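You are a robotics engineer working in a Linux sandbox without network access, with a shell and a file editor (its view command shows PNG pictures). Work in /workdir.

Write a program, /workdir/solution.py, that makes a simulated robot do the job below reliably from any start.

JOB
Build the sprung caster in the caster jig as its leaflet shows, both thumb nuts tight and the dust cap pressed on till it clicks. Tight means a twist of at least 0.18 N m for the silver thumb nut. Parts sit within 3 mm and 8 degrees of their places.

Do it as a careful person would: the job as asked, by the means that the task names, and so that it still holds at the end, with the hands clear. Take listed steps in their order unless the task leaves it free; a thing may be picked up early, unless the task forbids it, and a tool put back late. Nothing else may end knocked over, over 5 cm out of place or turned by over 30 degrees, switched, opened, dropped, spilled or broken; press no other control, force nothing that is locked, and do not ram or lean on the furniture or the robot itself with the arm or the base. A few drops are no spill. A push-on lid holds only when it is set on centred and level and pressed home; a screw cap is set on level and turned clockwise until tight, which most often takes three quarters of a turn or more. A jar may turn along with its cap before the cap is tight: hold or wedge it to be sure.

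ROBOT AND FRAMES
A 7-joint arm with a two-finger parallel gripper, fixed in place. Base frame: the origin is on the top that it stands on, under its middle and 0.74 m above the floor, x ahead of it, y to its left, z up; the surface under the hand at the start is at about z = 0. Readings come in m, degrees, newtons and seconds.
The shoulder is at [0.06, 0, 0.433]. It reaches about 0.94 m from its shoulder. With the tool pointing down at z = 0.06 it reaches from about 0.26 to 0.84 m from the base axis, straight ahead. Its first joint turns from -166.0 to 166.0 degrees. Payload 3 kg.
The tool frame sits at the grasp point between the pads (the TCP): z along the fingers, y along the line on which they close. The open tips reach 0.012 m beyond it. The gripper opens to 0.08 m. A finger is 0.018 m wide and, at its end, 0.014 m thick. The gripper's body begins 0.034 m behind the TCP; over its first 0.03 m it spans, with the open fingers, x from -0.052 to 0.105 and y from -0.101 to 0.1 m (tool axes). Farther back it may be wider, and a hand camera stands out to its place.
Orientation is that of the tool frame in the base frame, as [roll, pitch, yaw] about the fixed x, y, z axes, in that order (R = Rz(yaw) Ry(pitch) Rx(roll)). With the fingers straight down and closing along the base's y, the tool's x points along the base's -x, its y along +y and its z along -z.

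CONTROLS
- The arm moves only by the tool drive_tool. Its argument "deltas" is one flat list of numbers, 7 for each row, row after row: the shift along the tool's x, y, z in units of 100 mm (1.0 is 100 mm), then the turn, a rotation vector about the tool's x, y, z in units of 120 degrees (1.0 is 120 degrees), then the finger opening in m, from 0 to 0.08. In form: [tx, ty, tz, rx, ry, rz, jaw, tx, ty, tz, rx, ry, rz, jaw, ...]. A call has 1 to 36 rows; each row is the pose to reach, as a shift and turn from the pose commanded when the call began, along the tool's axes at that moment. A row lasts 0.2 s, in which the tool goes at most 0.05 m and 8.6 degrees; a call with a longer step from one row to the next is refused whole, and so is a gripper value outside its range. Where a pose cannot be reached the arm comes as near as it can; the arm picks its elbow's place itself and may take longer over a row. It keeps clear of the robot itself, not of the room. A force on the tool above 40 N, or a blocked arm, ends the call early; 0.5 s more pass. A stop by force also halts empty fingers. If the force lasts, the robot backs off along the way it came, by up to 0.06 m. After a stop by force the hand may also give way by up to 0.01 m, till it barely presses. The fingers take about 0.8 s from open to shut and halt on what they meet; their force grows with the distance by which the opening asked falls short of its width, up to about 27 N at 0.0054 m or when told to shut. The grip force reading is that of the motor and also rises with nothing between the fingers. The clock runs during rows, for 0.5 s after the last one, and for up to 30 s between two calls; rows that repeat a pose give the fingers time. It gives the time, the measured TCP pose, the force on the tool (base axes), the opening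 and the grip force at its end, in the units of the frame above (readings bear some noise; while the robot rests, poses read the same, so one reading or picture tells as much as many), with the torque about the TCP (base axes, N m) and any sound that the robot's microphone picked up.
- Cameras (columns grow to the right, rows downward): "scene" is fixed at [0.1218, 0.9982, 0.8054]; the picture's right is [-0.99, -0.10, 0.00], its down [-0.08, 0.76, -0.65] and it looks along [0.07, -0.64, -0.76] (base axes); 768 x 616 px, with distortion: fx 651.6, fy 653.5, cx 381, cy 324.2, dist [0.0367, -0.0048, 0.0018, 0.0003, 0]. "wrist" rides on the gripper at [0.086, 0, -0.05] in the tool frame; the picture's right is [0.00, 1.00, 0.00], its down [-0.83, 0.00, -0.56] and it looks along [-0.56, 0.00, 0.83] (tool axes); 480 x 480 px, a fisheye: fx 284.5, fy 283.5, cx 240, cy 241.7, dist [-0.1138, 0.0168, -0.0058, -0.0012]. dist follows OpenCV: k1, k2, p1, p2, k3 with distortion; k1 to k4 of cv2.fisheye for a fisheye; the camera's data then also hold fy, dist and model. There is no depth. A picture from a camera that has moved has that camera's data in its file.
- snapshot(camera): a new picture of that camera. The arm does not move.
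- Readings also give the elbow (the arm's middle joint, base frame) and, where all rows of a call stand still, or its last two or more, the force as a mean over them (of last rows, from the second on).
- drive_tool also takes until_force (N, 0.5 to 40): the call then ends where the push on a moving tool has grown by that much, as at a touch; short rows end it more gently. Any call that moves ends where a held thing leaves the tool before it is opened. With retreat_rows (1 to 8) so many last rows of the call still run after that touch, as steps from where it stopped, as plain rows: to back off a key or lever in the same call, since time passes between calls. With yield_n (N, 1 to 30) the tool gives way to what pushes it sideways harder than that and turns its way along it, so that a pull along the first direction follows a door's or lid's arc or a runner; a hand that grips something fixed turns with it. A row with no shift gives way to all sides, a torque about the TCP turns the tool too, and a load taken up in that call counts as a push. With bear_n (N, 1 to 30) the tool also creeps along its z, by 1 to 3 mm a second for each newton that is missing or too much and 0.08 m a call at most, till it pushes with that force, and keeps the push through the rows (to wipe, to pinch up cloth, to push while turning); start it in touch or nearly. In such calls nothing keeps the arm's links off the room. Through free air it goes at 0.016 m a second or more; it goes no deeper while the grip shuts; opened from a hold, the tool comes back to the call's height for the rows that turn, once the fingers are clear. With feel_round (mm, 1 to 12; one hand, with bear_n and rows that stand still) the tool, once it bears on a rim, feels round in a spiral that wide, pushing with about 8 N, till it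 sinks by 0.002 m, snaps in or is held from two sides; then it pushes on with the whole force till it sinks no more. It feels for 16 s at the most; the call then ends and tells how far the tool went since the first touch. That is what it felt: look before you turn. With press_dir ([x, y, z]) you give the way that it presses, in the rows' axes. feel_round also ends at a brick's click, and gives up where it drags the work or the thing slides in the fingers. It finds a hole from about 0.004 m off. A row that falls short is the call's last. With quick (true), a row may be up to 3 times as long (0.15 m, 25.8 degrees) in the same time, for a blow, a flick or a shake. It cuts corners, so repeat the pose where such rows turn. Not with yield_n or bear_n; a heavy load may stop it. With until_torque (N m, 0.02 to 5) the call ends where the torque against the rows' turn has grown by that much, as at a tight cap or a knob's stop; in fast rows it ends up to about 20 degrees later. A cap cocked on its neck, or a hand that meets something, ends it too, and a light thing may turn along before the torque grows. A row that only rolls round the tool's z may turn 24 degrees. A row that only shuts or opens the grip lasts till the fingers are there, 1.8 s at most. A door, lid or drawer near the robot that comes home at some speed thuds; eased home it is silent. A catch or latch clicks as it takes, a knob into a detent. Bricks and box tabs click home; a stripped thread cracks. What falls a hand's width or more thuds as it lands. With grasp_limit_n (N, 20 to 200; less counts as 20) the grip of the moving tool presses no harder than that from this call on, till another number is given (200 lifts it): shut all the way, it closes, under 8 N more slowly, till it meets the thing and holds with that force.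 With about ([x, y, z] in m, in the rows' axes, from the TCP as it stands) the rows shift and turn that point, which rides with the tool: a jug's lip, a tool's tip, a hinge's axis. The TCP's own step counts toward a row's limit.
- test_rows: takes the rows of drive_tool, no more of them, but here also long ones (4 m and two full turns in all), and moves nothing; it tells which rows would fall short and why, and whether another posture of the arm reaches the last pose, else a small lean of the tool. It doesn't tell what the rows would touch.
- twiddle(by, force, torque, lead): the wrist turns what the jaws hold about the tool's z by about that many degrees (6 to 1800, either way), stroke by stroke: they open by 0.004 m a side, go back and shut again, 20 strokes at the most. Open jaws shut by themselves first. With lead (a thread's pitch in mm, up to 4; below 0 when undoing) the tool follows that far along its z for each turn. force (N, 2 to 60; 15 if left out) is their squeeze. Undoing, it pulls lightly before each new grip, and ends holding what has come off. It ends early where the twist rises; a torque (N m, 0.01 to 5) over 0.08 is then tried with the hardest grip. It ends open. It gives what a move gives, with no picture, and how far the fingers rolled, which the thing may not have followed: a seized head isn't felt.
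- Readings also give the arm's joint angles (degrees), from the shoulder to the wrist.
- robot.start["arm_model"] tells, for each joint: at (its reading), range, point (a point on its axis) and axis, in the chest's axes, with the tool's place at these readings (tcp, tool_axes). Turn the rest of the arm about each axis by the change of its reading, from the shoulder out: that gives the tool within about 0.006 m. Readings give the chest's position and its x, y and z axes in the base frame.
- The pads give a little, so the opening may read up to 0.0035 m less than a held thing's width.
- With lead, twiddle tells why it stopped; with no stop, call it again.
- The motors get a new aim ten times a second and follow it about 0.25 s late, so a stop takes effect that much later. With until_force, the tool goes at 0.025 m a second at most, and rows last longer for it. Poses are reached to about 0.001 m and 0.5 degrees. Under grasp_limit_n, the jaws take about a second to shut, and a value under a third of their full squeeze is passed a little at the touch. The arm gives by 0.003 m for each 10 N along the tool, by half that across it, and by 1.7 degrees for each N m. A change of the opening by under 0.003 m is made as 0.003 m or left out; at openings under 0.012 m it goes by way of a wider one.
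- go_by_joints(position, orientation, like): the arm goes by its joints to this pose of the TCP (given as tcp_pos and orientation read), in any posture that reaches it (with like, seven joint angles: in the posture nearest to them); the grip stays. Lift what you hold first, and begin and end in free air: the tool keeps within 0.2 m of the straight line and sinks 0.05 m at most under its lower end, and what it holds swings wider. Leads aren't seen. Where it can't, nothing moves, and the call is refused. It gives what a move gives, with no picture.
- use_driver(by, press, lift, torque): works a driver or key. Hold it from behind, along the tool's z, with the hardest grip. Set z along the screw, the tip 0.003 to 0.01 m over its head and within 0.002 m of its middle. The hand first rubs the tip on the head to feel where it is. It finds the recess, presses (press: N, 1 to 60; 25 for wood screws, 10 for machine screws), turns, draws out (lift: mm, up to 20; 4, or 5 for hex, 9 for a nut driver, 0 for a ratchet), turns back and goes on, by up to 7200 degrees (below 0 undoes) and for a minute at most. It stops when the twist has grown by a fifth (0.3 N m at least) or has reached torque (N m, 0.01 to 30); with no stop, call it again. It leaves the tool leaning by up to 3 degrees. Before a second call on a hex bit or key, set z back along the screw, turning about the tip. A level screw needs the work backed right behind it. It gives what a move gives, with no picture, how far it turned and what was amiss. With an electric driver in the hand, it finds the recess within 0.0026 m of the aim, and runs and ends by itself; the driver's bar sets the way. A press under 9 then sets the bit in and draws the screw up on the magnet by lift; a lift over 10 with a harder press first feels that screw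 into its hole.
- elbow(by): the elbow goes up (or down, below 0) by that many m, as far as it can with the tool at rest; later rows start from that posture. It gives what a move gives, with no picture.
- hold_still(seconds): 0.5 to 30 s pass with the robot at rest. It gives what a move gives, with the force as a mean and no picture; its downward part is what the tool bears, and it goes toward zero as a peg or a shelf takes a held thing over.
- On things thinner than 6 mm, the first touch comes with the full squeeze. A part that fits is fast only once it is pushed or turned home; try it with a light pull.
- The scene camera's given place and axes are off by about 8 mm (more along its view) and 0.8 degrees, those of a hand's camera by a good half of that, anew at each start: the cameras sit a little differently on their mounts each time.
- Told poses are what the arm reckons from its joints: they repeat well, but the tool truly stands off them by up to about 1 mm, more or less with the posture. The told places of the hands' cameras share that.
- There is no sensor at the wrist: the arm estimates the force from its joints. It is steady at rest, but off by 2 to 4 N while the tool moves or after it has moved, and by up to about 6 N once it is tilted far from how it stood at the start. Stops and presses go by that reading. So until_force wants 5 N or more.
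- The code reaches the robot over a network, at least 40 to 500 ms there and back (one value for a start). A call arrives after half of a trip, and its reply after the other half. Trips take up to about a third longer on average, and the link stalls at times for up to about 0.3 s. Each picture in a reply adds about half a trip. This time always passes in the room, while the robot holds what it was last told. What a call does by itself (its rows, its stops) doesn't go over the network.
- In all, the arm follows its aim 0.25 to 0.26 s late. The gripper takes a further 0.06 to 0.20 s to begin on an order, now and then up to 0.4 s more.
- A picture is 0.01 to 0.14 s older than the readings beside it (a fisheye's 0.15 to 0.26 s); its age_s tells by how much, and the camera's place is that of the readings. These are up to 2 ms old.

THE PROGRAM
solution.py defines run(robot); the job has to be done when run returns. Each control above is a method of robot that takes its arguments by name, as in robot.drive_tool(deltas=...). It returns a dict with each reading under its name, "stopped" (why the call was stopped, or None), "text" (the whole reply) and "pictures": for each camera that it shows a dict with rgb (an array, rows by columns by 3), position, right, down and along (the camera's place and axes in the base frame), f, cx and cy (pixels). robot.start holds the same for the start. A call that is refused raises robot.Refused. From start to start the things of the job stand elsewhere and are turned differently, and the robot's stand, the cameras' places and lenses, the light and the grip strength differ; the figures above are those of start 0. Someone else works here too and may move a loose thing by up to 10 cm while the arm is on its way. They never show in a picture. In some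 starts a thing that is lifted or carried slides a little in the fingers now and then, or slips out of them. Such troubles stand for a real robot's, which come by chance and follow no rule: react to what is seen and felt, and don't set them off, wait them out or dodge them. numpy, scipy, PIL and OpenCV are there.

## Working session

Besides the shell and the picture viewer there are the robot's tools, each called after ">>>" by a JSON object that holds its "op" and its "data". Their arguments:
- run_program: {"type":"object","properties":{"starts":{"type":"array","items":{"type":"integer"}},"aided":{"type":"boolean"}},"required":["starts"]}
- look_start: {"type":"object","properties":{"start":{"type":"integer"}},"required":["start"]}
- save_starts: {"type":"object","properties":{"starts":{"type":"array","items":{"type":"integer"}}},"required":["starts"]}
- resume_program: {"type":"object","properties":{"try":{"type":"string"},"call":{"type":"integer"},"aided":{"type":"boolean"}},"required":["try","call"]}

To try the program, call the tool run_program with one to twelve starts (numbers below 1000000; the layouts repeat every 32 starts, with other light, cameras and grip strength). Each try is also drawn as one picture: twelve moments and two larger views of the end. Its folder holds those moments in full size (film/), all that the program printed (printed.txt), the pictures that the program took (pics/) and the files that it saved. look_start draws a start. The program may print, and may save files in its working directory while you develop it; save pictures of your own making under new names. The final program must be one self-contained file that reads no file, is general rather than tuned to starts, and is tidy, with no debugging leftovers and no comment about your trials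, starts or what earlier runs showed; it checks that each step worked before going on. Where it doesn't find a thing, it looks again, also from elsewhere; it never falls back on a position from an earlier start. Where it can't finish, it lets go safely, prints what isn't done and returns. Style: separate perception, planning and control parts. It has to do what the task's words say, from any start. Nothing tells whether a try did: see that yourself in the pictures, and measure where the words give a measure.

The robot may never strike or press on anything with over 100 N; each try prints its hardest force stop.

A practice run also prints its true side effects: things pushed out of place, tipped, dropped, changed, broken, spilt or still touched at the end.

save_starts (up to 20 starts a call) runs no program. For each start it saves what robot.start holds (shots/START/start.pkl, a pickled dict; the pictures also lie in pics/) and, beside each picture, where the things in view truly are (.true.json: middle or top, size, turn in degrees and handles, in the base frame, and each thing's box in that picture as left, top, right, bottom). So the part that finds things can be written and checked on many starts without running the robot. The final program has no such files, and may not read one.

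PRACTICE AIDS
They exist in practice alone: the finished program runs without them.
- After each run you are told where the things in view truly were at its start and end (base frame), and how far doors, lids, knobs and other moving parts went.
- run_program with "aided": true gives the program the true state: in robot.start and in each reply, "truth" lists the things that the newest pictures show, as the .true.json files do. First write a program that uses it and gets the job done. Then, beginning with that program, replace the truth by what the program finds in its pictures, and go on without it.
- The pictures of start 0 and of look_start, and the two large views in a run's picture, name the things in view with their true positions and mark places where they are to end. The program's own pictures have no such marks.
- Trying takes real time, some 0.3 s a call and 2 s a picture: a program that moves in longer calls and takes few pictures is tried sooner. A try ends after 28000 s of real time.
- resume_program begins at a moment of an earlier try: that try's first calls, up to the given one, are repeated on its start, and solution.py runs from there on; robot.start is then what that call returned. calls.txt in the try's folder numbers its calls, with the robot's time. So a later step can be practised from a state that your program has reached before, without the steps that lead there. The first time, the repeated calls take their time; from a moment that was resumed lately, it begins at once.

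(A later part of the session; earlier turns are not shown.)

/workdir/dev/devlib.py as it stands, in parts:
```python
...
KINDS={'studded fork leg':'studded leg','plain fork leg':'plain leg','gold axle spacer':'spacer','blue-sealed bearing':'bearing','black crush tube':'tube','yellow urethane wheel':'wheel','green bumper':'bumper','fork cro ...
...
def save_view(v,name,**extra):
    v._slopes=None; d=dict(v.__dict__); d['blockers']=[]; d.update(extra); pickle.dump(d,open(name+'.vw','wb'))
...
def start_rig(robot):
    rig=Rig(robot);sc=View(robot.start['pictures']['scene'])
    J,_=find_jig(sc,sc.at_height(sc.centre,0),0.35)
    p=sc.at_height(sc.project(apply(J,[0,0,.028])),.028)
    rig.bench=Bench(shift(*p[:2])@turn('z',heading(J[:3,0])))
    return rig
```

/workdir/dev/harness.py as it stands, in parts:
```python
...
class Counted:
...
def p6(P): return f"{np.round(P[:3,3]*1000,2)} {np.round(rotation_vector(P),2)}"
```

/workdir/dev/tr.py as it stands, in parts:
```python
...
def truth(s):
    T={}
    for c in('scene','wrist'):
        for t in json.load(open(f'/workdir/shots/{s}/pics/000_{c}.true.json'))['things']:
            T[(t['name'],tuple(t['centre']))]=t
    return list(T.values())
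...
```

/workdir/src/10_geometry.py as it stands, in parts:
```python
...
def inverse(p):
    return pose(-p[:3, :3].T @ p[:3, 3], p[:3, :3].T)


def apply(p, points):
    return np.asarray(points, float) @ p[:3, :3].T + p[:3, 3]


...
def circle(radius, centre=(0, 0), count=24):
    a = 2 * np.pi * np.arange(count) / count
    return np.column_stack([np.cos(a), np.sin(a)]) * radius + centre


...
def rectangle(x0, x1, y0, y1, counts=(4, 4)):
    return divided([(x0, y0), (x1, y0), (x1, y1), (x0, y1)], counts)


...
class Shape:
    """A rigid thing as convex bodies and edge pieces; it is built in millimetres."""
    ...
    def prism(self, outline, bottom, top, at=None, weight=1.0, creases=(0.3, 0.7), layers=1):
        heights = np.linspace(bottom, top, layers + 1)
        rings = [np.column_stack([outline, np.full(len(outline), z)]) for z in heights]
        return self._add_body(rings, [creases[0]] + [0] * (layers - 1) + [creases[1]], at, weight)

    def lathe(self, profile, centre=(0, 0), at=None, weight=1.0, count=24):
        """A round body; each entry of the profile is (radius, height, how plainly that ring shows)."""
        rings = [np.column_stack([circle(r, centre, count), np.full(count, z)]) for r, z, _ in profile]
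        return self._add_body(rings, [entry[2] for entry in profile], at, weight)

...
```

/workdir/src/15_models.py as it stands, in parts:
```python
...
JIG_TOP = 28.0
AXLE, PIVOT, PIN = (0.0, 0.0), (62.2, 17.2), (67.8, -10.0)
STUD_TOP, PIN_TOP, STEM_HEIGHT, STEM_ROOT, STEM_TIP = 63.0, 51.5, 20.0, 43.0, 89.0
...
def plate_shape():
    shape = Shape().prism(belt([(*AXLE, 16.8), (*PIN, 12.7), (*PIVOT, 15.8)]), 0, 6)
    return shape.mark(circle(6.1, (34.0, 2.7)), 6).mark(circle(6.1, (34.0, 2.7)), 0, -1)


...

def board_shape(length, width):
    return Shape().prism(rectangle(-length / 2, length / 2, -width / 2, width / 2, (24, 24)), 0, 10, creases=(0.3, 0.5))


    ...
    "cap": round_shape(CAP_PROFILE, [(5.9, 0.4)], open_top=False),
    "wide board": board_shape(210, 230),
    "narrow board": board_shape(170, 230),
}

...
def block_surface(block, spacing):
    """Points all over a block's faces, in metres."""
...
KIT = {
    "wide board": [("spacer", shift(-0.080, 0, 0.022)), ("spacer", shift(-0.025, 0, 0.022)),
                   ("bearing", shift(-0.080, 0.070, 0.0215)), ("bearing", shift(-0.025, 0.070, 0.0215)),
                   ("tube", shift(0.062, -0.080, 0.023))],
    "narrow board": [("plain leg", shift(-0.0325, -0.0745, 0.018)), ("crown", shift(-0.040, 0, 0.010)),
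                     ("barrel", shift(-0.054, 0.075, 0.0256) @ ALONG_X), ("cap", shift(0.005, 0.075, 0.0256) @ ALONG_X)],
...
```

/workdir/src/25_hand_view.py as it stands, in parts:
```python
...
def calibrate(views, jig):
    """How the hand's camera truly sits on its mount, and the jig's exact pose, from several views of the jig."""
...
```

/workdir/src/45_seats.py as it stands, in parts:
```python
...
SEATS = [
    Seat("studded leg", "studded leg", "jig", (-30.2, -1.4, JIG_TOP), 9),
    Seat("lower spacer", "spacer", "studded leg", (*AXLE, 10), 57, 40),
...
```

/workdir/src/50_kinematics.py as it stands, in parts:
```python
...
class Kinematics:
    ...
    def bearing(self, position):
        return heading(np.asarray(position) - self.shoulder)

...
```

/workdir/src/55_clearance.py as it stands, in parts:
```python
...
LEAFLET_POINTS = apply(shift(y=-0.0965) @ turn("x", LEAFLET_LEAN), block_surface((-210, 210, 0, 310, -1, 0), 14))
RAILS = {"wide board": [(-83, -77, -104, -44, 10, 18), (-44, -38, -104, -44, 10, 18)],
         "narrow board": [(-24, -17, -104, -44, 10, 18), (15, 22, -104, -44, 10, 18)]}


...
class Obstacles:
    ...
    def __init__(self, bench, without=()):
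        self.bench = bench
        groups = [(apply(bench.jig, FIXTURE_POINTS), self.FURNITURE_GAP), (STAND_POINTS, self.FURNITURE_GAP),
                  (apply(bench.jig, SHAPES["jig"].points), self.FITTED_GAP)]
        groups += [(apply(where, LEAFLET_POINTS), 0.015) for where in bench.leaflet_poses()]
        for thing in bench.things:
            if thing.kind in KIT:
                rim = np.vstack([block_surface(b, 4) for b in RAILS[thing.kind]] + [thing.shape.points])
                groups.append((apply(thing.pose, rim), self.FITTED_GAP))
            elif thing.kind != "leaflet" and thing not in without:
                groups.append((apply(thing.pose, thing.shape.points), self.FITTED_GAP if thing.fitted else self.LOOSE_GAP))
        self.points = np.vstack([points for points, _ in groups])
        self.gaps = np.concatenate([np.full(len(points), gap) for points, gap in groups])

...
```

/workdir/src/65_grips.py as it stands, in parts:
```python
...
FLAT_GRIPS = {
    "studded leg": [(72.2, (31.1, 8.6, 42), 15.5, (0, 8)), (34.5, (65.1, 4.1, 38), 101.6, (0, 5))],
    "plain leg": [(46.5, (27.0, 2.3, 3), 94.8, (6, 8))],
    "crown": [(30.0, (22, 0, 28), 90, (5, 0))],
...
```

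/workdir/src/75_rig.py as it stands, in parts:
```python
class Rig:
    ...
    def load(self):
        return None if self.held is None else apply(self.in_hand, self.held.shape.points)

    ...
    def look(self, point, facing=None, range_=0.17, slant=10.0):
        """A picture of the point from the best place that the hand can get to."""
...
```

```bash
cd /workdir; cat src/70_arm.py src/75_rig.py dev/lib.py dev/devlib.py dev/harness.py dev/exp1.py dev/exp2.py dev/tr.py dev/rect.py solution.py
```

```text
# =============================================================================
# Control: moving the arm and the gripper
# =============================================================================

class Setback(Exception):
    """A step didn't work, but may be tried again."""


class Arm:
    """The robot's controls in terms of poses in the base frame."""

    MAX_ROWS = 36

    def __init__(self, robot):
        self.robot = robot
        self.kinematics = Kinematics(robot.start)
        self._note(robot.start)
        self.aim = self.tool
        self.jaw = float(np.clip(self.width, 0, 0.08))

    def _note(self, reading):
        self.reading = reading
        self.tool = measured_pose(reading)
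        self.width = reading["gripper_width"]
        self.force = np.array(reading["wrist_force"])
        self.joints = np.radians(reading["joint angles"])
        return reading

    def act(self, control, **arguments):
        """Call a control that moves the arm by itself."""
        reading = self._note(getattr(self.robot, control)(**arguments))
        self.aim = self.tool
        return reading

    def picture(self, camera):
        return self.robot.snapshot(camera=camera)["pictures"][camera]

    def _deltas(self, path):
        deltas, turned = [], np.zeros(3)
        for step in (inverse(self.aim) @ p for p in path):
            short_way = rotation_vector(step)
            turned = min((short_way, short_way - 360 * unit(short_way)), key=lambda way: distance(way, turned))
            deltas += [*(step[:3, 3] * 10), *(turned / 120), self.jaw]
        return [float(value) for value in deltas]

    def drive(self, path, **options):
        """Go through these poses, one a row. Returns why the arm stopped early, or None."""
        for first in range(0, len(path), self.MAX_ROWS):
            rows = path[first:first + self.MAX_ROWS]
            reading = self._note(self.robot.drive_tool(deltas=self._deltas(rows), **options))
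            gap = inverse(rows[-1]) @ self.tool
            astray = np.linalg.norm(gap[:3, 3]) > 0.012 or np.linalg.norm(rotation_vector(gap)) > 4
            if reading["stopped"] or astray or "bear_n" in options:
                self.aim = self.tool
                return reading["stopped"] or ("fell short" if astray and "bear_n" not in options else None)
            self.aim = rows[-1]
        return None

    def can_drive(self, path):
        """Ask the robot whether it would get through these poses."""
        picked = np.unique(np.linspace(0, len(path) - 1, min(len(path), 30)).round().astype(int))
        try:
            reply = self.robot.test_rows(deltas=self._deltas([path[k] for k in picked]))
        except self.robot.Refused:
            return True
        return "would fall short" not in reply["text"]

    def move(self, target, speed=0.15, rest=0, **options):
        return self.drive(line(self.aim, target, speed) + [target] * rest, **options)

    def grip(self, opening, **options):
        """Set the fingers' opening and wait for them."""
        self.jaw = float(np.clip(opening, 0, 0.08))
        self.drive([self.aim] * 3, **options)
        return self.width


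class Rig:
    """The arm with its cameras, moving about the bench without touching anything."""

    def __init__(self, robot):
        self.arm = Arm(robot)
        self.router = Router(self.arm.kinematics)
        self.correction = np.eye(4)
        self.bench = None
        self.held, self.in_hand = None, None

    def obstacles(self, *without):
        return Obstacles(self.bench, (self.held, *without))

    def load(self):
        return None if self.held is None else apply(self.in_hand, self.held.shape.points)

    def snap(self):
        view = hand_view(self.arm.picture("wrist"), self.arm.tool, self.arm.width, self.correction)
        if self.bench is not None:
            view.blockers += self.bench.blockers()
        return view

    def travel(self, goal, onward=()):
        """Go to the goal, if there is a clear way from which the arm could also go onward. Tells whether it went."""
        routes = self.router.routes(self.obstacles(), self.arm.aim, goal, max(self.arm.jaw, self.arm.width), self.load())
        for _, path in zip(range(4), routes):
            if self.arm.can_drive(path + list(onward)):
                stop = self.arm.drive(path + [goal] * 2)
                if stop:
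                    raise Setback(f"the arm stopped on its way: {stop}")
                return True
        return False

    def look(self, point, facing=None, range_=0.17, slant=10.0):
        """A picture of the point from the best place that the hand can get to."""
        facing = heading(-self.arm.aim[:3, 0]) if facing is None else facing
        viewpoints = self.router.viewpoints(self.obstacles(), point, facing, range_, slant, self.arm.jaw)
        for _, tool in zip(range(10), viewpoints):
            if self.travel(tool):
                return self.snap()
        raise Setback("there is no place to look from")

    def calibrate(self):
        """Look at the jig from several sides, to learn its pose and how the hand's camera sits."""
        top = apply(self.bench.jig, [0, 0, JIG_TOP * MM])
        bearing = self.arm.kinematics.bearing(top)
        views = []
        for twist, pitch, slant, range_ in ((0, 0, 20, 0.2), (-70, -15, 40, 0.19), (-70, 25, 0, 0.17), (0, 25, 10, 0.16),
                                            (20, -15, 45, 0.2), (80, 20, 5, 0.17), (120, 0, 25, 0.18)):
            tool = looking_at(top, bearing + twist, pitch, slant, range_)
            if self.obstacles().room(tool, self.arm.jaw) > 0.01 and self.travel(tool):
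                views.append(self.snap())
        if len(views) < 4:
            raise Setback("the jig can't be seen from enough sides")
        jig, _ = find_jig(views[0], top, 0.06)
        self.correction, self.bench.jig, support = calibrate(views, shift(*jig[:2, 3]) @ turn("z", heading(jig[:3, 0])))
        if support < 0.5:
            raise Setback("the pictures of the jig don't agree")
        for view in views:
            view.pose = view.told @ self.correction
        return views
import glob,pickle,sys,time,json
sys.path.insert(0,'/workdir/dev')
for _f in sorted(glob.glob('/workdir/src/*.py')):
    exec(compile(open(_f).read(),_f,'exec'))
from mont import mont
np.set_printoptions(precision=4,suppress=True,linewidth=170)
MOUNT0=pose([0.086,0,-0.05],np.array([[0,1,0],[-0.8267,0,-0.5625],[-0.5625,0,0.8267]]).T)
def handmask(v):
    yy,xx=np.mgrid[:480,:480]
    v.usable[(np.hypot(xx-240,yy-241)>262)|(yy>400)]=0
def lv(f,corr=np.eye(4),cam='wrist',fing=True):
    o=pickle.load(open(f,'rb')); v=View(o['pictures'][cam],corr); v.o=o
    if cam=='wrist':
        handmask(v)
        if fing: v.usable[315:,50:160]=0; v.usable[315:,330:440]=0
    return v
def draw(v,items,size=120,sc=4,centre=None,gamma=0.7):
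    px=[edges_in_view(s,v,inverse(v.pose)@p)[1] for s,p in items]
    allp=np.vstack(px)
    c=centre if centre is not None else ((allp.min(0)+allp.max(0))/2 if len(allp) else v.project(items[0][1][:3,3]))
    o=np.array(c)-size/2
    M=np.array([[sc,0,-o[0]*sc],[0,sc,-o[1]*sc]],float)
    im=cv2.warpAffine(np.ascontiguousarray(v.rgb[:,:,::-1]),M,(int(size*sc),int(size*sc)),flags=cv2.INTER_CUBIC)
    im=(255*(im/255.)**gamma).astype(np.uint8)
    for k,p in enumerate(px):
        for q in p: cv2.circle(im,tuple(np.round((q-o)*sc*16).astype(int).tolist()),16,[(0,255,0),(255,0,255),(0,255,255),(255,255,0)][k%4],-1,cv2.LINE_AA,4)
    return im
def bundle(build,par,sig,views,place,reaches=(8,6,4,3,2,2,2),pv=None):
    """fit shape parameters too. build(par)->Shape, place(par,k,view)->in_camera"""
    par=np.array(par,float);p0=par.copy();sig=np.array(sig,float)
    for reach in reaches:
        S=build(par);h=np.minimum(sig*1e-3,1e-3)
        Ss=[build(par+h*e).points for e in np.eye(len(par))]
        J=[];r=[];w=[];vi=[]
        for k,v in enumerate(views):
            idx,px,n,wt=edges_in_view(S,v,place(par,k,v))
            if not len(idx): continue
            off,cl=nearest_edges(v,px,n,reach)
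            J.append(np.column_stack([((v.pixel_of(apply(place(par+h*e,k,v),P[idx]))-px)*n).sum(1)/hh for e,P,hh in zip(np.eye(len(par)),Ss,h)]))
            r.append(off);w.append(wt*cl);vi.append(np.full(len(off),k))
        J=np.vstack(J);r=np.concatenate(r);w=np.concatenate(w);vi=np.concatenate(vi);d=np.zeros(len(par));sc=max(.25*reach,.45)
        for _ in range(6):
            t=w/(1+((r-J@d)/sc)**2);H=J.T@(J*t[:,None])+np.diag(sig**-2.)
            d=np.linalg.solve(H,J.T@(t*r)-(par-p0)/sig**2)
        par+=d
    e=r-J@d
    print('rms per view',np.round([np.sqrt(np.average(np.minimum(e[vi==k]**2,1),weights=w[vi==k]+1e-9)) for k in np.unique(vi)],2))
    return par,np.sqrt(np.diag(np.linalg.inv(H)))
from lib import *
KINDS={'studded fork leg':'studded leg','plain fork leg':'plain leg','gold axle spacer':'spacer','blue-sealed bearing':'bearing','black crush tube':'tube','yellow urethane wheel':'wheel','green bumper':'bumper','fork crown':'crown','stem barrel':'barrel','silver thumb nut':'nut','black dust cap':'cap','caster leaflet':'leaflet','narrow caster kitting board':'narrow board','wide caster kitting board':'wide board'}
def truth_things(T):
    out=[]
    for t in T:
        k=KINDS.get(t['name']);c=np.array(t['centre']);Y=turn('z',t['yaw'])
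        if k=='tube': b=pose(c*[1,1,0])@Y@shift(-.062,.08);out.append(Thing('wide board',b));out+=[Thing(n,b@p) for n,p in KIT['wide board']]
        if k=='plain leg': b=pose(c*[1,1,0])@Y@shift(0,.069);out.append(Thing('narrow board',b));out+=[Thing(n,b@p) for n,p in KIT['narrow board']]
        if k=='studded leg': out.append(Thing(k,pose(c)@Y@shift(-.0322,-.0052,-.0315)))
        if k in('wheel','bumper','nut'): out.append(Thing(k,pose(c)))
        if k=='leaflet': out.append(Thing(k,pose(c*[1,1,0])@Y))
    return out
def save_view(v,name,**extra):
    v._slopes=None; d=dict(v.__dict__); d['blockers']=[]; d.update(extra); pickle.dump(d,open(name+'.vw','wb'))
def load_view(f):
    v=View.__new__(View); v.__dict__.update(pickle.load(open(f,'rb')))
    if v.fisheye: v.blockers=[(block_shape(finger_blocks(getattr(v,'opening',0.08)-0.001)),v.tool)]
    return v
def start_rig(robot):
    rig=Rig(robot);sc=View(robot.start['pictures']['scene'])
    J,_=find_jig(sc,sc.at_height(sc.centre,0),0.35)
    p=sc.at_height(sc.project(apply(J,[0,0,.028])),.028)
    rig.bench=Bench(shift(*p[:2])@turn('z',heading(J[:3,0])))
    return rig
from devlib import *
import os
class Counted:
    def __init__(s,robot,n=0):
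        s._r=robot; s.n=n; s.start=robot.start; s.Refused=robot.Refused; s.truth={}; s.verbose=False; s._see(robot.start)
    def _see(s,r):
        if r.get('truth'): s.last_truth=r['truth']
    def __getattr__(s,name):
        if name.startswith('_') or name=='last_truth': raise AttributeError(name)
        f=getattr(s._r,name)
        def g(**k):
            s.n+=1; r=f(**k); s._see(r)
            if s.verbose and name not in('snapshot','test_rows'):
                t=r['text'].split('\n'); t=[l for l in t if not l.startswith(('tcp_pos','orientation','joint','elbow','chest','wrist_force','moment','gripper_','clock','truth'))]
                print(f"  [{s.n}] {name} F={np.round(r['wrist_force'],1)} w={r['gripper_width']*1000:.1f} {' | '.join(t)[:260]}")
            return r
        return g
def checkpoint(obj,rig,tag):
    robot=rig.arm.robot; rig.arm.robot=None
    try: pickle.dump((robot.n,obj),open(f'ck_{tag}.pkl','wb'))
    finally: rig.arm.robot=robot
    print('checkpoint',tag,'call',robot.n)
def p6(P): return f"{np.round(P[:3,3]*1000,2)} {np.round(rotation_vector(P),2)}"
import sys; sys.path.insert(0,'/workdir/dev')
from harness import *
def tru(robot,kind,near):
    c=[t for t in getattr(robot,'last_truth',[]) if KINDS.get(t['name'])==kind]
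    return min(c,key=lambda t:distance(t['centre'],near)) if c else None
def host_pose(b,seat):
    return b.jig if seat.host=='jig' else b.all(seat.host,True)[0].pose
def pick(rig,thing,seat,R):
    arm=rig.arm;b=rig.bench
    v1=rig.look(thing.middle)
    rnd=thing.kind in ROUND_GRIPS
    q,s=fit(thing.shape,[v1],thing.pose,(.005,.005,.001,.5,.5,.001 if rnd else 4),(10,8,6,4,3,2,2));print(' look',p6(inverse(thing.pose)@q),round(s,2));thing.pose=levelled(q) if rnd else q
    ob=rig.obstacles(thing); target=host_pose(b,seat)@seat.place
    G=[g for g in grips(thing.kind) if angle_between((thing.pose@g.tool)[:3,2],-UP)<8]
    kin=arm.kinematics
    G.sort(key=lambda g:g.cost+abs(kin.twist(thing.pose@g.tool)-20)/300)
    for g in G:
        T=thing.pose@g.tool
        if ob.room(T,g.opening())<0 or not rig.router.reaches(ob,T): continue
        best=None
        for spin in (range(0,360,15) if rnd else [0]):
            for d in np.arange(0,seat.drop+1e-6,0.002):
                P=pose(host_pose(b,seat)[:3,:3]@seat.way*d)@target@turn('z',spin)@g.tool
                if angle_between(P[:3,2],-UP)>10: break
                r=ob.room(P,g.opening(0.003))
                if r>=0:
                    c=d/0.02-min(r,.004)/.004+abs(kin.twist(P)-20)/200
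                    if (best is None or c<best[0]) and rig.router.reaches(ob,P): best=(c,spin,d,P)
                    break
        if best: break
    else: raise Setback('no grip')
    print(' grip',g.style,'twist',kin.twist(T).__round__(),'place',best[1:3],kin.twist(best[3]).__round__())
    H=pose(UP*0.05)@T
    arm.jaw=0.08
    assert rig.travel(H)
    v2=rig.snap()
    q,s=fit(thing.shape,[v1,v2],thing.pose,(.005,.005,.001,.5,.5,.001 if rnd else 4));print(' hover',p6(inverse(thing.pose)@q),round(s,2),q[:3,3]*1000,tru(R,thing.kind,q[:3,3]));thing.pose=q
    T=q@g.tool; arm.jaw=g.opening()
    arm.move(pose(UP*.03)@T,rest=1)
    stop=arm.move(T,0.025,rest=2,until_force=10)
    v3=rig.snap()
    q,s=fit(thing.shape,[v1,v2,v3],thing.pose,(.005,.005,.001,.5,.5,.001 if rnd else 4));print(' at',stop,p6(inverse(thing.pose)@q),round(s,2),'arm err',p6(inverse(T)@arm.tool));thing.pose=q
    ih=inverse(arm.tool)@q
    w=arm.grip(0)
    print(' width',w*1000,arm.reading['gripper_force'],'pre',p6(g.tool@ih))
    spot=apply(g.tool,[0,0,0]); ih=shift(y=-apply(ih,spot)[1])@ih
    rig.held,rig.in_hand=thing,ih
    arm.move(pose(UP*.02)@T,0.04); arm.move(H,rest=2)
    for k,v in enumerate((v1,v2,v3)): save_view(v,f'{seat.name}_{k}'.replace(' ','_'))
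    IM.extend(draw(v,[(thing.shape,q)],size=100 if rnd else 240,sc=2.4 if rnd else 1) for v in (v1,v2,v3))
    return g,best
IM=[]
def place(rig,thing,seat,g,best,R):
    arm=rig.arm;b=rig.bench;rnd=thing.kind in ROUND_GRIPS
    _,spin,d,P=best
    way=host_pose(b,seat)[:3,:3]@seat.way
    def tool(dist): return pose(way*dist)@host_pose(b,seat)@seat.place@turn('z',spin)@inverse(rig.in_hand)
    assert rig.travel(tool(seat.lead+0.012))
    v=rig.snap(); save_view(v,f'{seat.name}_3'.replace(' ','_'),opening=arm.width,in_hand=rig.in_hand)
    q,s=fit(thing.shape,[v],arm.tool@rig.in_hand,(.002,.002,.002,3,3,.001 if rnd else 3))
    print(' in hand',p6(inverse(arm.tool)@q@inverse(rig.in_hand)),'shift',(inverse(arm.tool)@q-rig.in_hand)[:3,3]*1000,round(s,2),'F',arm.force)
    IM.append(draw(v,[(thing.shape,arm.tool@rig.in_hand)],size=100 if rnd else 240,sc=2.4 if rnd else 1))
    arm.move(tool(seat.lead+0.002),0.03,rest=1)
    print(' arm err',(arm.tool-arm.aim)[:3,3]*1000)
    R.verbose=True
    stop=arm.move(tool(seat.lead-0.005),0.004,until_force=8)
    def gap():
        e=(arm.tool@rig.in_hand)[:3,3]-(host_pose(b,seat)@seat.place)[:3,3]; return e@way*1000,np.round((e-way*(e@way))*1000,2)
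    print(' engage',stop,gap())
    if not stop:
        if seat.lead-0.005>d+0.004: stop=arm.move(tool(d+0.003),0.01,until_force=10); print(' down',stop,gap())
        if not stop: stop=arm.move(tool(d if d else -0.002),0.004,until_force=8); print(' home',stop,gap())
    if stop and gap()[0]>d*1000+3:
        raise Setback('stuck')
    arm.grip(g.opening(0.003)); R.verbose=False
    arm.move(pose(UP*.02)@arm.aim,0.04); arm.jaw=0.08; arm.move(pose(UP*.05)@arm.aim,rest=2)
    rig.held=None; thing.fitted=True; thing.pose=host_pose(b,seat)@seat.place
    v=rig.snap(); v.blockers+=[(t.shape,t.pose) for t in b.things if t.fitted and t is not thing]
    q,s=fit(thing.shape,[v],thing.pose,(.002,.002,.002,.001,.001,.001 if rnd else 2))
    save_view(v,f'{seat.name}_4'.replace(' ','_'))
    print(' verify',p6(inverse(thing.pose)@q),round(s,2),thing.middle*1000,tru(R,thing.kind,thing.middle))
    if not rnd: thing.pose=q
    IM.append(draw(v,[(thing.shape,thing.pose)],size=100 if rnd else 240,sc=2.4 if rnd else 1))
def run(robot):
    R=Counted(robot)
    rig=start_rig(R)
    import tr
    rig.bench.things=truth_things(tr.truth(10))
    rig.correction,rig.bench.jig=pickle.load(open('/workdir/runs/010_start10/cal.pkl','rb'))
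    try:
        for seat in SEATS[:10]:
            print('==',seat.name)
            thing=rig.bench.all(seat.kind)[0]
            g,best=pick(rig,thing,seat,R)
            checkpoint((rig,thing,g,best),rig,'held_'+seat.name.replace(' ','_'))
            place(rig,thing,seat,g,best,R)
            checkpoint(rig,rig,seat.name.replace(' ','_'))
    finally:
        cv2.imwrite('mont.png',mont(IM,5))
from harness import *
from exp1 import tru
IM=[]
def show(v,items):
    IM.append(draw(v,items,size=160,sc=2))
def take(rig,thing,seat,R):
    arm=rig.arm;b=rig.bench;rnd=thing.kind in ROUND
    sp=(.005,.005,.001,.5,.5,.001 if rnd else 4)
    if rnd and abs(thing.pose[2,2])<.5: sp=(.001,.005,.005,4,.5,.001); thing.pose=alike_poses(thing.kind,thing.pose)[0]
    v1=rig.look(thing.middle)
    q,s=fit(thing.shape,[v1],thing.pose,sp,(10,8,6,4,3,2,2));print(' look',p6(inverse(thing.pose)@q),round(s,2));thing.pose=q
    t=time.time();P=GripPlanner(rig.router,b,thing,seat)
    plan=next(iter(P.direct()),None) or next(P.by_parking())
    thing.pose=plan.where;g=plan.grip;T=thing.pose@g.tool
    print(' plan',g.style,plan.parks,plan.short,'twist',round(arm.kinematics.twist(T)),round(time.time()-t,1),'s')
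    way=way_in(T);H=pose(way*HOVER)@T
    arm.jaw=g.wide
    assert rig.travel(H,onward=[T])
    v2=rig.snap()
    q,s=fit(thing.shape,[v1,v2],thing.pose,sp);print(' hover',p6(inverse(thing.pose)@q),round(s,2));thing.pose=q
    T=q@g.tool
    arm.move(pose(way*.03)@T,rest=1)
    stop=arm.move(T,0.025,rest=2,until_force=10)
    v3=rig.snap()
    q,s=fit(thing.shape,[v1,v2,v3],thing.pose,sp);print(' at',stop,p6(inverse(thing.pose)@q),round(s,2),'arm err',p6(inverse(T)@arm.tool));thing.pose=q
    ih=inverse(arm.tool)@q
    w=arm.grip(0)
    print(' width',w*1000,arm.reading['gripper_force'],'pre',p6(g.tool@ih))
    ih=shift(y=-apply(ih,g.tool[:3,3])[1])@ih
    rig.held,rig.in_hand=thing,ih
    arm.move(pose(UP*.02)@T,0.04); arm.move(pose(UP*HOVER)@T,rest=2)
    for v in (v1,v2,v3): show(v,[(thing.shape,q)])
    return plan
def park(rig,thing,plan):
    arm=rig.arm;T=plan.target@inverse(rig.in_hand)
    assert rig.travel(pose(UP*HOVER)@T,onward=[T])
    arm.move(pose(UP*.004)@T,0.06,rest=1)
    print(' park',arm.move(pose(-UP*.002)@T,0.004,until_force=6),(arm.tool@rig.in_hand)[:3,3]*1000)
    thing.pose=arm.tool@rig.in_hand; arm.grip(plan.grip.wide); rig.held=None
    arm.move(pose(UP*HOVER)@T,0.08)
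def fetch(rig,thing,seat,R):
    while True:
        plan=take(rig,thing,seat,R)
        if not plan.parks: return plan
        park(rig,thing,plan)
def present(rig,thing,seat,plan):
    arm=rig.arm;home,way=rig.bench.home(seat)
    tool=lambda d: pose(way*d)@home@plan.target@inverse(rig.in_hand)
    def gap():
        e=(arm.tool@rig.in_hand)[:3,3]-home[:3,3]; return round(float(e@way*1000),2),np.round((e-way*(e@way))*1000,2)
    assert rig.travel(tool(seat.lead+0.012))
    v=rig.snap(); show(v,[(thing.shape,arm.tool@rig.in_hand)]+[(t.shape,t.pose) for t in rig.bench.all(seat.host,True)])
    return tool,gap
import json,pickle,numpy as np
def truth(s):
    T={}
    for c in('scene','wrist'):
        for t in json.load(open(f'/workdir/shots/{s}/pics/000_{c}.true.json'))['things']:
            T[(t['name'],tuple(t['centre']))]=t
    return list(T.values())
if __name__=='__main__':
  from collections import defaultdict
  D=defaultdict(list)
  for s in range(32):
    for t in truth(s): D[t['name']].append((s,t))
  for n in ['studded fork leg','yellow urethane wheel','green bumper','narrow caster kitting board','caster leaflet']:
    print(n,len(D[n]))
    print('  '+'; '.join(f"{s}:{t['centre'][0]:.2f},{t['centre'][1]:.2f},{t['centre'][2]:.3f} y{t['yaw']:.0f} t{t['tilt']}" for s,t in D[n]))
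  for n in D: print(n,len(D[n]),D[n][0][1]['size'],sorted(set((t['centre'][2],t['tilt']) for s,t in D[n])))
from lib import *
CORR,JIG=pickle.load(open('/workdir/dev/cal3.pkl','rb'))
def rect(v,P,w,h,res=0.2,grid=10):
    X,Y=np.meshgrid((np.arange(w)-w/2)*res*MM,-(np.arange(h)-h/2)*res*MM)
    im=sample(v.rgb,v.project(apply(P,np.stack([X,Y,0*X],-1))),cv2.INTER_CUBIC)[:,:,::-1]
    im=(255*(im/255.)**0.7).astype(np.uint8).copy();g=int(grid/res)
    for x in range(w//2%g,w,g):
        for y in range(h//2%g,h,g): cv2.circle(im,(x,y),2 if (x==w//2 or y==h//2) else 1,(0,255,0),-1)
    return im
L=lambda n:lv(f'/workdir/runs/005_start3/{n}.pkl',CORR)
if __name__=='__main__':
    ims=[rect(L('leg0'),pose([0.537,0.357,0.006])@turn('z',29),600,400),rect(L('plain0'),pose([0.309,-0.114,0.024])@turn('z',-106),600,400),
    rect(L('crown0'),pose([0.376,-0.13,0.05])@turn('z',-106),600,400),rect(L('barrel0'),pose([0.455,-0.13,0.026])@turn('z',-106),600,400)]
    f=[cv2.resize((255*(L(f'fing{k}').rgb[300:420,x:x+180,::-1]/255.)**.6).astype(np.uint8),(600,400),interpolation=cv2.INTER_CUBIC) for k,x in((3,150),(0,30))]
    cv2.imwrite('v.png',mont(ims+f,2))
import sys; sys.path.insert(0,'/workdir/dev')
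from exp2 import *
def run(robot):
    n,rig=pickle.load(open('/workdir/runs/020_start10/ck_barrel.pkl','rb'))
    R=Counted(robot,n); rig.arm.robot=R; arm=rig.arm; b=rig.bench
    r=arm.act('hold_still',seconds=0.5); arm.jaw=0.08; print(r['text']); k=arm.kinematics
    print(k.twist(arm.tool),np.degrees(k.solve(arm.tool)))
    p=apply(b.jig,[.03,0,.06])
    for f in (170,120,60):
      for _,goal in zip(range(1),rig.router.viewpoints(rig.obstacles(),p,k.bearing(p)+f,.17,40)):
        path=next(rig.router.routes(rig.obstacles(),arm.aim,goal,.08)); print(k.twist(goal),len(path),np.degrees(k.solve(goal)))
        picked = np.unique(np.linspace(0, len(path) - 1, min(len(path), 30)).round().astype(int))
        print(R.test_rows(deltas=arm._deltas([path[i] for i in picked]))['text'][:500])
```

View /workdir/start0/pics/000_scene.png

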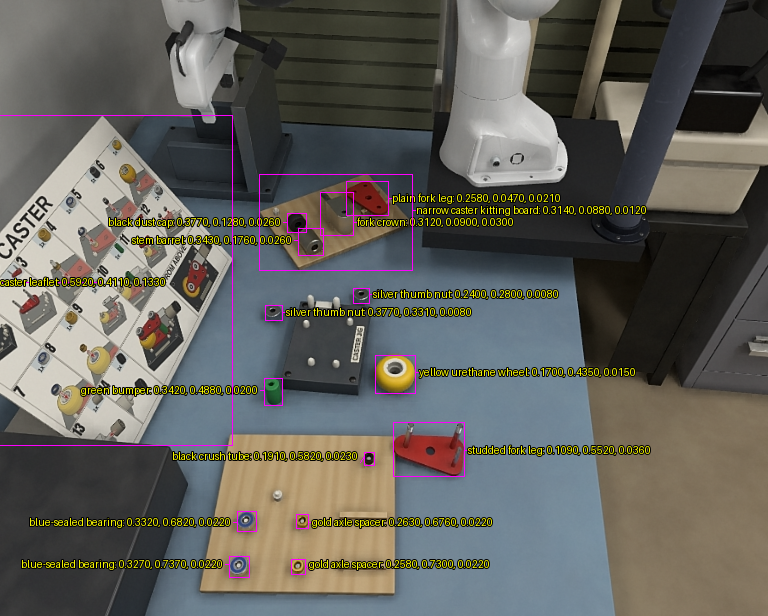

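View /workdir/dev/m0.png

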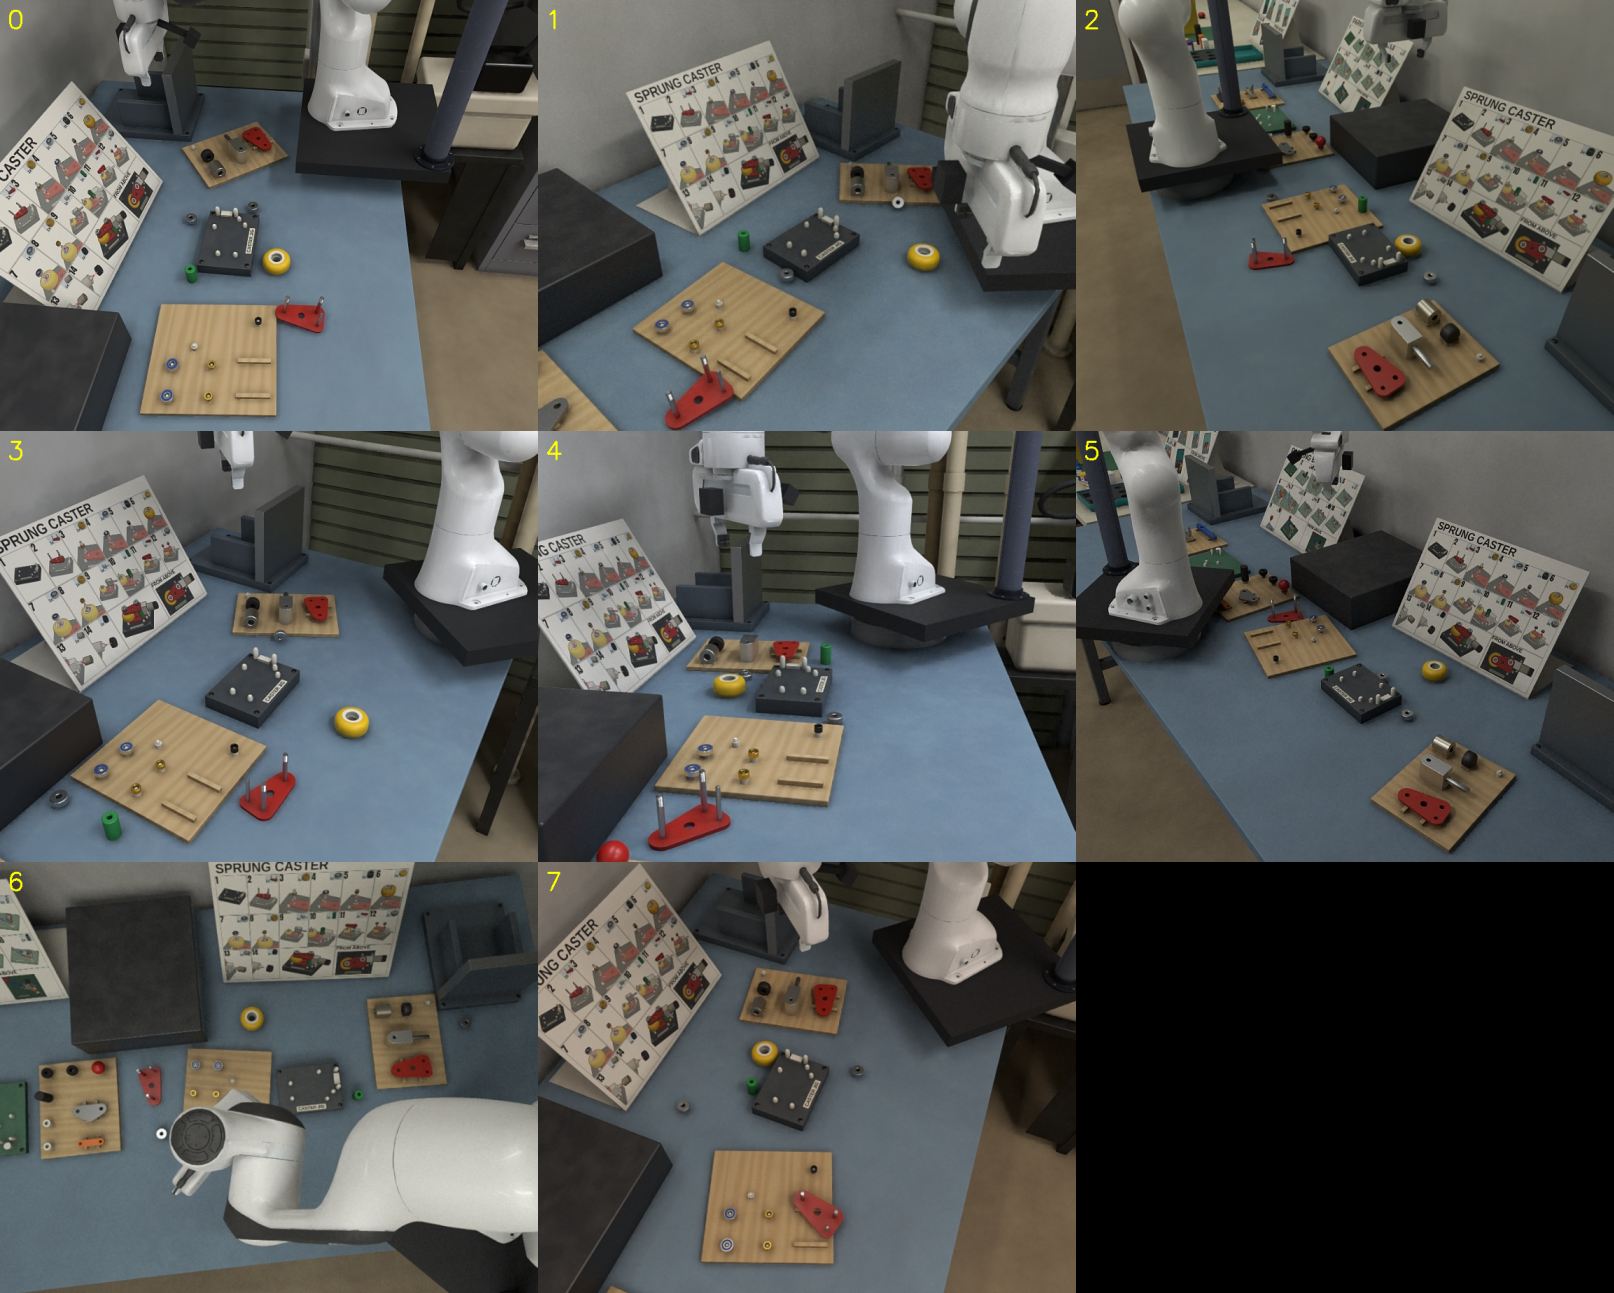

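```bash
cd /workdir/dev; cat mont.py jigs.py; python3 - <<'E'
from devlib import *
import tr
J=pickle.load(open('jigs.pkl','rb'))
print(type(J), J[0] if not isinstance(J,dict) else list(J.items())[0])
print(json.dumps(tr.truth(0)[:3]))
E
```

```text
import pickle,sys,numpy as np,cv2
def mont(ims,n,sc=1):
    ims=[cv2.resize(i,None,fx=sc,fy=sc,interpolation=cv2.INTER_AREA if sc<1 else cv2.INTER_CUBIC) for i in ims]
    while len(ims)%n: ims.append(np.zeros_like(ims[0]))
    return np.vstack([np.hstack(ims[i:i+n]) for i in range(0,len(ims),n)])
if __name__=='__main__':
  for k in range(4):
    ims=[]
    for s in range(8*k,8*k+8):
        d=pickle.load(open(f'shots/{s}/start.pkl','rb'))
        im=d['pictures']['scene']['rgb'][:,:,::-1].copy()
        cv2.putText(im,str(s),(10,40),0,1.2,(0,255,255),2)
        ims.append(im)
    cv2.imwrite(f'dev/m{k}.png',mont(ims,3,0.7))
from lib import *
from tr import truth
out={}
for s in range(32):
    v=lv(f'/workdir/shots/{s}/start.pkl',cam='scene');t=time.time()
    J,sup=find_jig(v,v.at_height(v.centre,0),0.35)
    T=truth(s);g=lambda n:[t for t in T if t['name']==n]
    # correct the scene camera's error with the true places of the tube and plain leg
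    rel=lambda t:(np.round(apply(inverse(J),t['centre'])[:2]*1000).astype(int).tolist(),round((t['yaw']-heading(J[:3,0])+180)%360-180))
    print(s,np.round(J[:3,3],3),round(heading(J[:3,0])),round(sup,2),'leaf',[rel(t) for t in g('caster leaflet')],'tube',rel(g('black crush tube')[0]),'plain',rel(g('plain fork leg')[0]),'base',np.round(inverse(J)[:2,3],2))
    out[s]=J
print(time.time()-t)
pickle.dump(out,open('jigs.pkl','wb'))
<class 'dict'> (0, array([[-0.006 ,  0.9999,  0.0082,  0.2675],
       [-0.9999, -0.006 ,  0.0082,  0.3862],
       [ 0.0083, -0.0081,  0.9999,  0.0041],
       [ 0.    ,  0.    ,  0.    ,  1.    ]]))
[{"name": "studded fork leg", "centre": [0.109, 0.552, 0.036], "size": [0.098, 0.056, 0.063], "yaw": 172.0, "tilt": 6, "foot_top_z": [0.0, 0.073]}, {"name": "plain fork leg", "centre": [0.258, 0.047, 0.021], "size": [0.098, 0.056, 0.006], "yaw": -54.0, "tilt": 0, "foot_top_z": [0.018, 0.024], "box": [96, -18, 185, 52]}, {"name": "gold axle spacer", "centre": [0.258, 0.73, 0.022], "size": [0.014, 0.014, 0.008], "yaw": -85.0, "tilt": 0, "foot_top_z": [0.018, 0.026]}]
```

```bash
cd /workdir/dev; python3 - <<'E'
from devlib import *
import tr
J=pickle.load(open('jigs.pkl','rb'))
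im=np.full((700,1300,3),255,np.uint8)
px=lambda p:(int(650+p[0]*1000),int(280-p[1]*700)) if 0 else (int(650+p[0]*1000),int(250-p[1]*1000*0.7))
col={'studded leg':(0,0,255),'wheel':(0,200,255),'bumper':(0,160,0),'nut':(90,90,90),'tube':(255,0,255),'plain leg':(255,0,0)}
for s in range(32):
    I=inverse(J[s])
    for t in tr.truth(s):
        k=KINDS.get(t['name'])
        if k in col:
            p=px(apply(I,t['centre'])); cv2.circle(im,p,5,col[k],-1); cv2.putText(im,str(s),(p[0]+4,p[1]),0,.35,col[k])
    p=px(I[:3,3]); cv2.circle(im,p,8,(0,0,0),1);cv2.putText(im,str(s),(p[0]+8,p[1]),0,.4,(0,0,0))
    n=sum(KINDS.get(t['name'])=='nut' for t in tr.truth(s))
    if n!=2: print(s,'nuts',n)
for x in np.arange(-.6,.61,.1):
    for y in np.arange(-.6,.31,.1): cv2.drawMarker(im,px((x,y)),(180,180,180),0,8)
cv2.rectangle(im,px((-.076,-.056)),px((.076,.056)),(0,0,0))
cv2.imwrite('v.png',im)
names=set()
for s in range(32): names|={t['name'] for t in tr.truth(s)}
print(names)
E
```

```text
{'narrow caster kitting board', 'orange toggle link', 'green bumper', 'stem barrel', 'blue-sealed bearing', 'wide caster kitting board', 'fork crown', 'yellow urethane wheel', 'gold axle spacer', 'black thumb nut', 'red ball grip', 'plain fork leg', 'caster leaflet', 'black dust cap', 'studded fork leg', 'silver thumb nut', 'black crush tube'}
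```

View /workdir/dev/v.png

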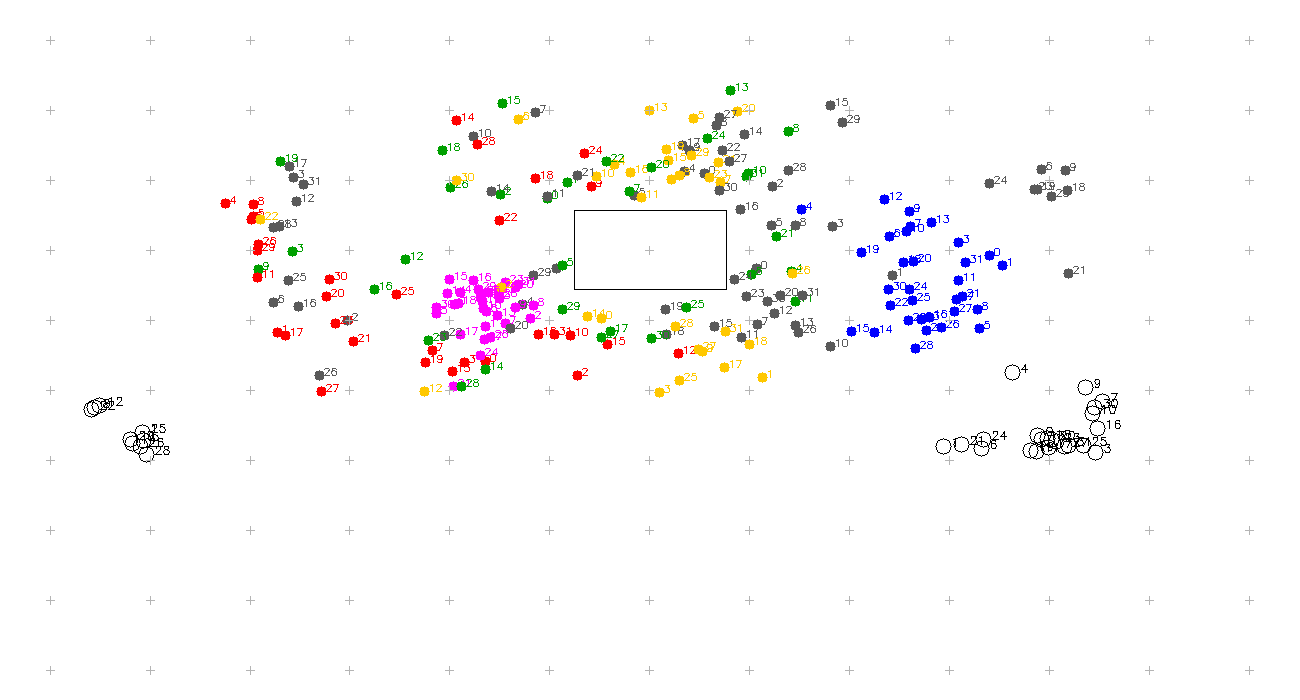

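```bash
cd /workdir; ls runs; ls runs/013_start10 runs/014_start10 runs/022_start10 | head -80; cp -r src /workdir/dev/src_v0
python3 - <<'E'
import re
p='/workdir/src/15_models.py'; s=open(p).read()
s=s.replace("(0.0, 0.0), (62.2, 17.2), (67.8, -10.0)","(0.0, 0.0), (62.0, 18.0), (68.0, -9.0)")
s=s.replace("(34.0, 2.7)","(34.0, 3.0)")
s=s.replace('''def board_shape(length, width):
    return Shape().prism(rectangle(-length / 2, length / 2, -width / 2, width / 2, (24, 24)), 0, 10, creases=(0.3, 0.5))
''','''def board_shape(length, width, rails, pegs):
    shape = Shape().prism(rectangle(-length / 2, length / 2, -width / 2, width / 2, (24, 24)), 0, 10, creases=(0.3, 0.5))
    for x0, x1, y0, y1, top in rails:
        shape.prism(rectangle(x0, x1, y0, y1, (int(x1 - x0) // 4, int(y1 - y0) // 4)), 10, top, weight=0.2)
    for centre in pegs:
        shape.lathe([(6, 10, 0), (6, 18, 0.5)], centre, weight=0.5, count=12)
        shape.lathe([(2.6, 18, 0), (2.6, 23, 0.5)], centre, weight=0.3, count=8)
    return shape
''')
s=s.replace('''    "wide board": board_shape(210, 230),
    "narrow board": board_shape(170, 230),
''','''    "wide board": board_shape(209.4, 229.4, [(-79, -71, -105, -45, 18), (-17, -9, -105, -45, 18)],
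                              [(-80, 70), (-25, 70), (-80, 0), (-25, 0), (62, -80), (12, 36)]),
    "narrow board": board_shape(169.4, 229.4, [(-24, -16, -105, -45, 18), (16, 24, -105, -45, 18)]
                                + [(x0, x1, y, y + 4, 14) for x0, x1 in ((-72, -36), (-4, 14)) for y in (60, 86)], [(62, 90)]),
''')
open(p,'w').write(s)
p='/workdir/src/65_grips.py'; s=open(p).read()
s=s.replace("[(72.2, (31.1, 8.6, 42), 15.5, (0, 8)), (34.5, (65.1, 4.1, 38), 101.6, (0, 5))]","[(72.2, (31.0, 9.0, 42), 16.2, (0, 8)), (34.5, (64.9, 5.0, 38), 102.5, (0, 5))]")
s=s.replace("[(46.5, (27.0, 2.3, 3), 94.8, (6, 8))]","[(46.5, (27.0, 2.6, 3), 95.5, (6, 8))]")
open(p,'w').write(s)
p='/workdir/src/45_seats.py'; s=open(p).read()
s=s.replace("(-30.2, -1.4, JIG_TOP)","(-31.0, -1.4, JIG_TOP)")
open(p,'w').write(s)
p='/workdir/src/55_clearance.py'; s=open(p).read()
s=s.replace('''RAILS = {"wide board": [(-83, -77, -104, -44, 10, 18), (-44, -38, -104, -44, 10, 18)],
         "narrow board": [(-24, -17, -104, -44, 10, 18), (15, 22, -104, -44, 10, 18)]}
''','')
s=s.replace('''            if thing.kind in KIT:
                rim = np.vstack([block_surface(b, 4) for b in RAILS[thing.kind]] + [thing.shape.points])
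                groups.append((apply(thing.pose, rim), self.FITTED_GAP))
            elif thing.kind != "leaflet" and thing not in without:
                groups.append((apply(thing.pose, thing.shape.points), self.FITTED_GAP if thing.fitted else self.LOOSE_GAP))
''','''            if thing.kind != "leaflet" and thing not in without:
                gap = self.FITTED_GAP if thing.fitted or thing.kind in KIT else self.LOOSE_GAP
                groups.append((apply(thing.pose, thing.shape.points), gap))
''')
open(p,'w').write(s)
E
cat > solution.py <<'E'
import sys; sys.path.insert(0,'/workdir/dev')
from harness import *
def run(robot):
    R=Counted(robot); t0=time.time()
    rig=start_rig(R)
    truths=[]
    def keep(v,name):
        save_view(v,name); truths.extend(getattr(R,'last_truth',[]))
    V=rig.calibrate()
    for k,v in enumerate(V): keep(v,f'cal{k}')
    print('cal',len(V),p6(rig.correction),p6(rig.bench.jig))
    kin=rig.arm.kinematics
    spots=[apply(rig.bench.jig,[x,0,0]) for x in (-.36,-.18,0,.18,.36)]
    for k,p in enumerate(spots):
        try:
            v=rig.look(p,kin.bearing(p),0.33,10)
            keep(v,f'sv{k}')
        except Setback as e: print(k,e)
    pickle.dump((rig.correction,rig.bench.jig,truths,robot.start),open('cal.pkl','wb'))
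    print('clock',rig.arm.reading['clock'])
E
```

```text
003_start3
004_start3
005_start3
006_start3
007_start3
008_start3
009_start3
010_start10
011_start10
012_start10
013_start10
014_start10
015_start10
016_start10
017_start10
018_start10
019_start10
020_start10
021_start10
022_start10
023_start10
runs/013_start10:
calls.txt
film
film.png
pics
printed.txt
solution.py

runs/014_start10:
calls.txt
film
film.png
pics
printed.txt
solution.py

runs/022_start10:
calls.txt
film
film.png
j0.vw
j1.vw
j2.vw
n0.vw
n1.vw
n2.vw
n3.vw
n4.vw
pics
printed.txt
solution.py
w0.vw
w1.vw
w2.vw
w3.vw
w4.vw
```

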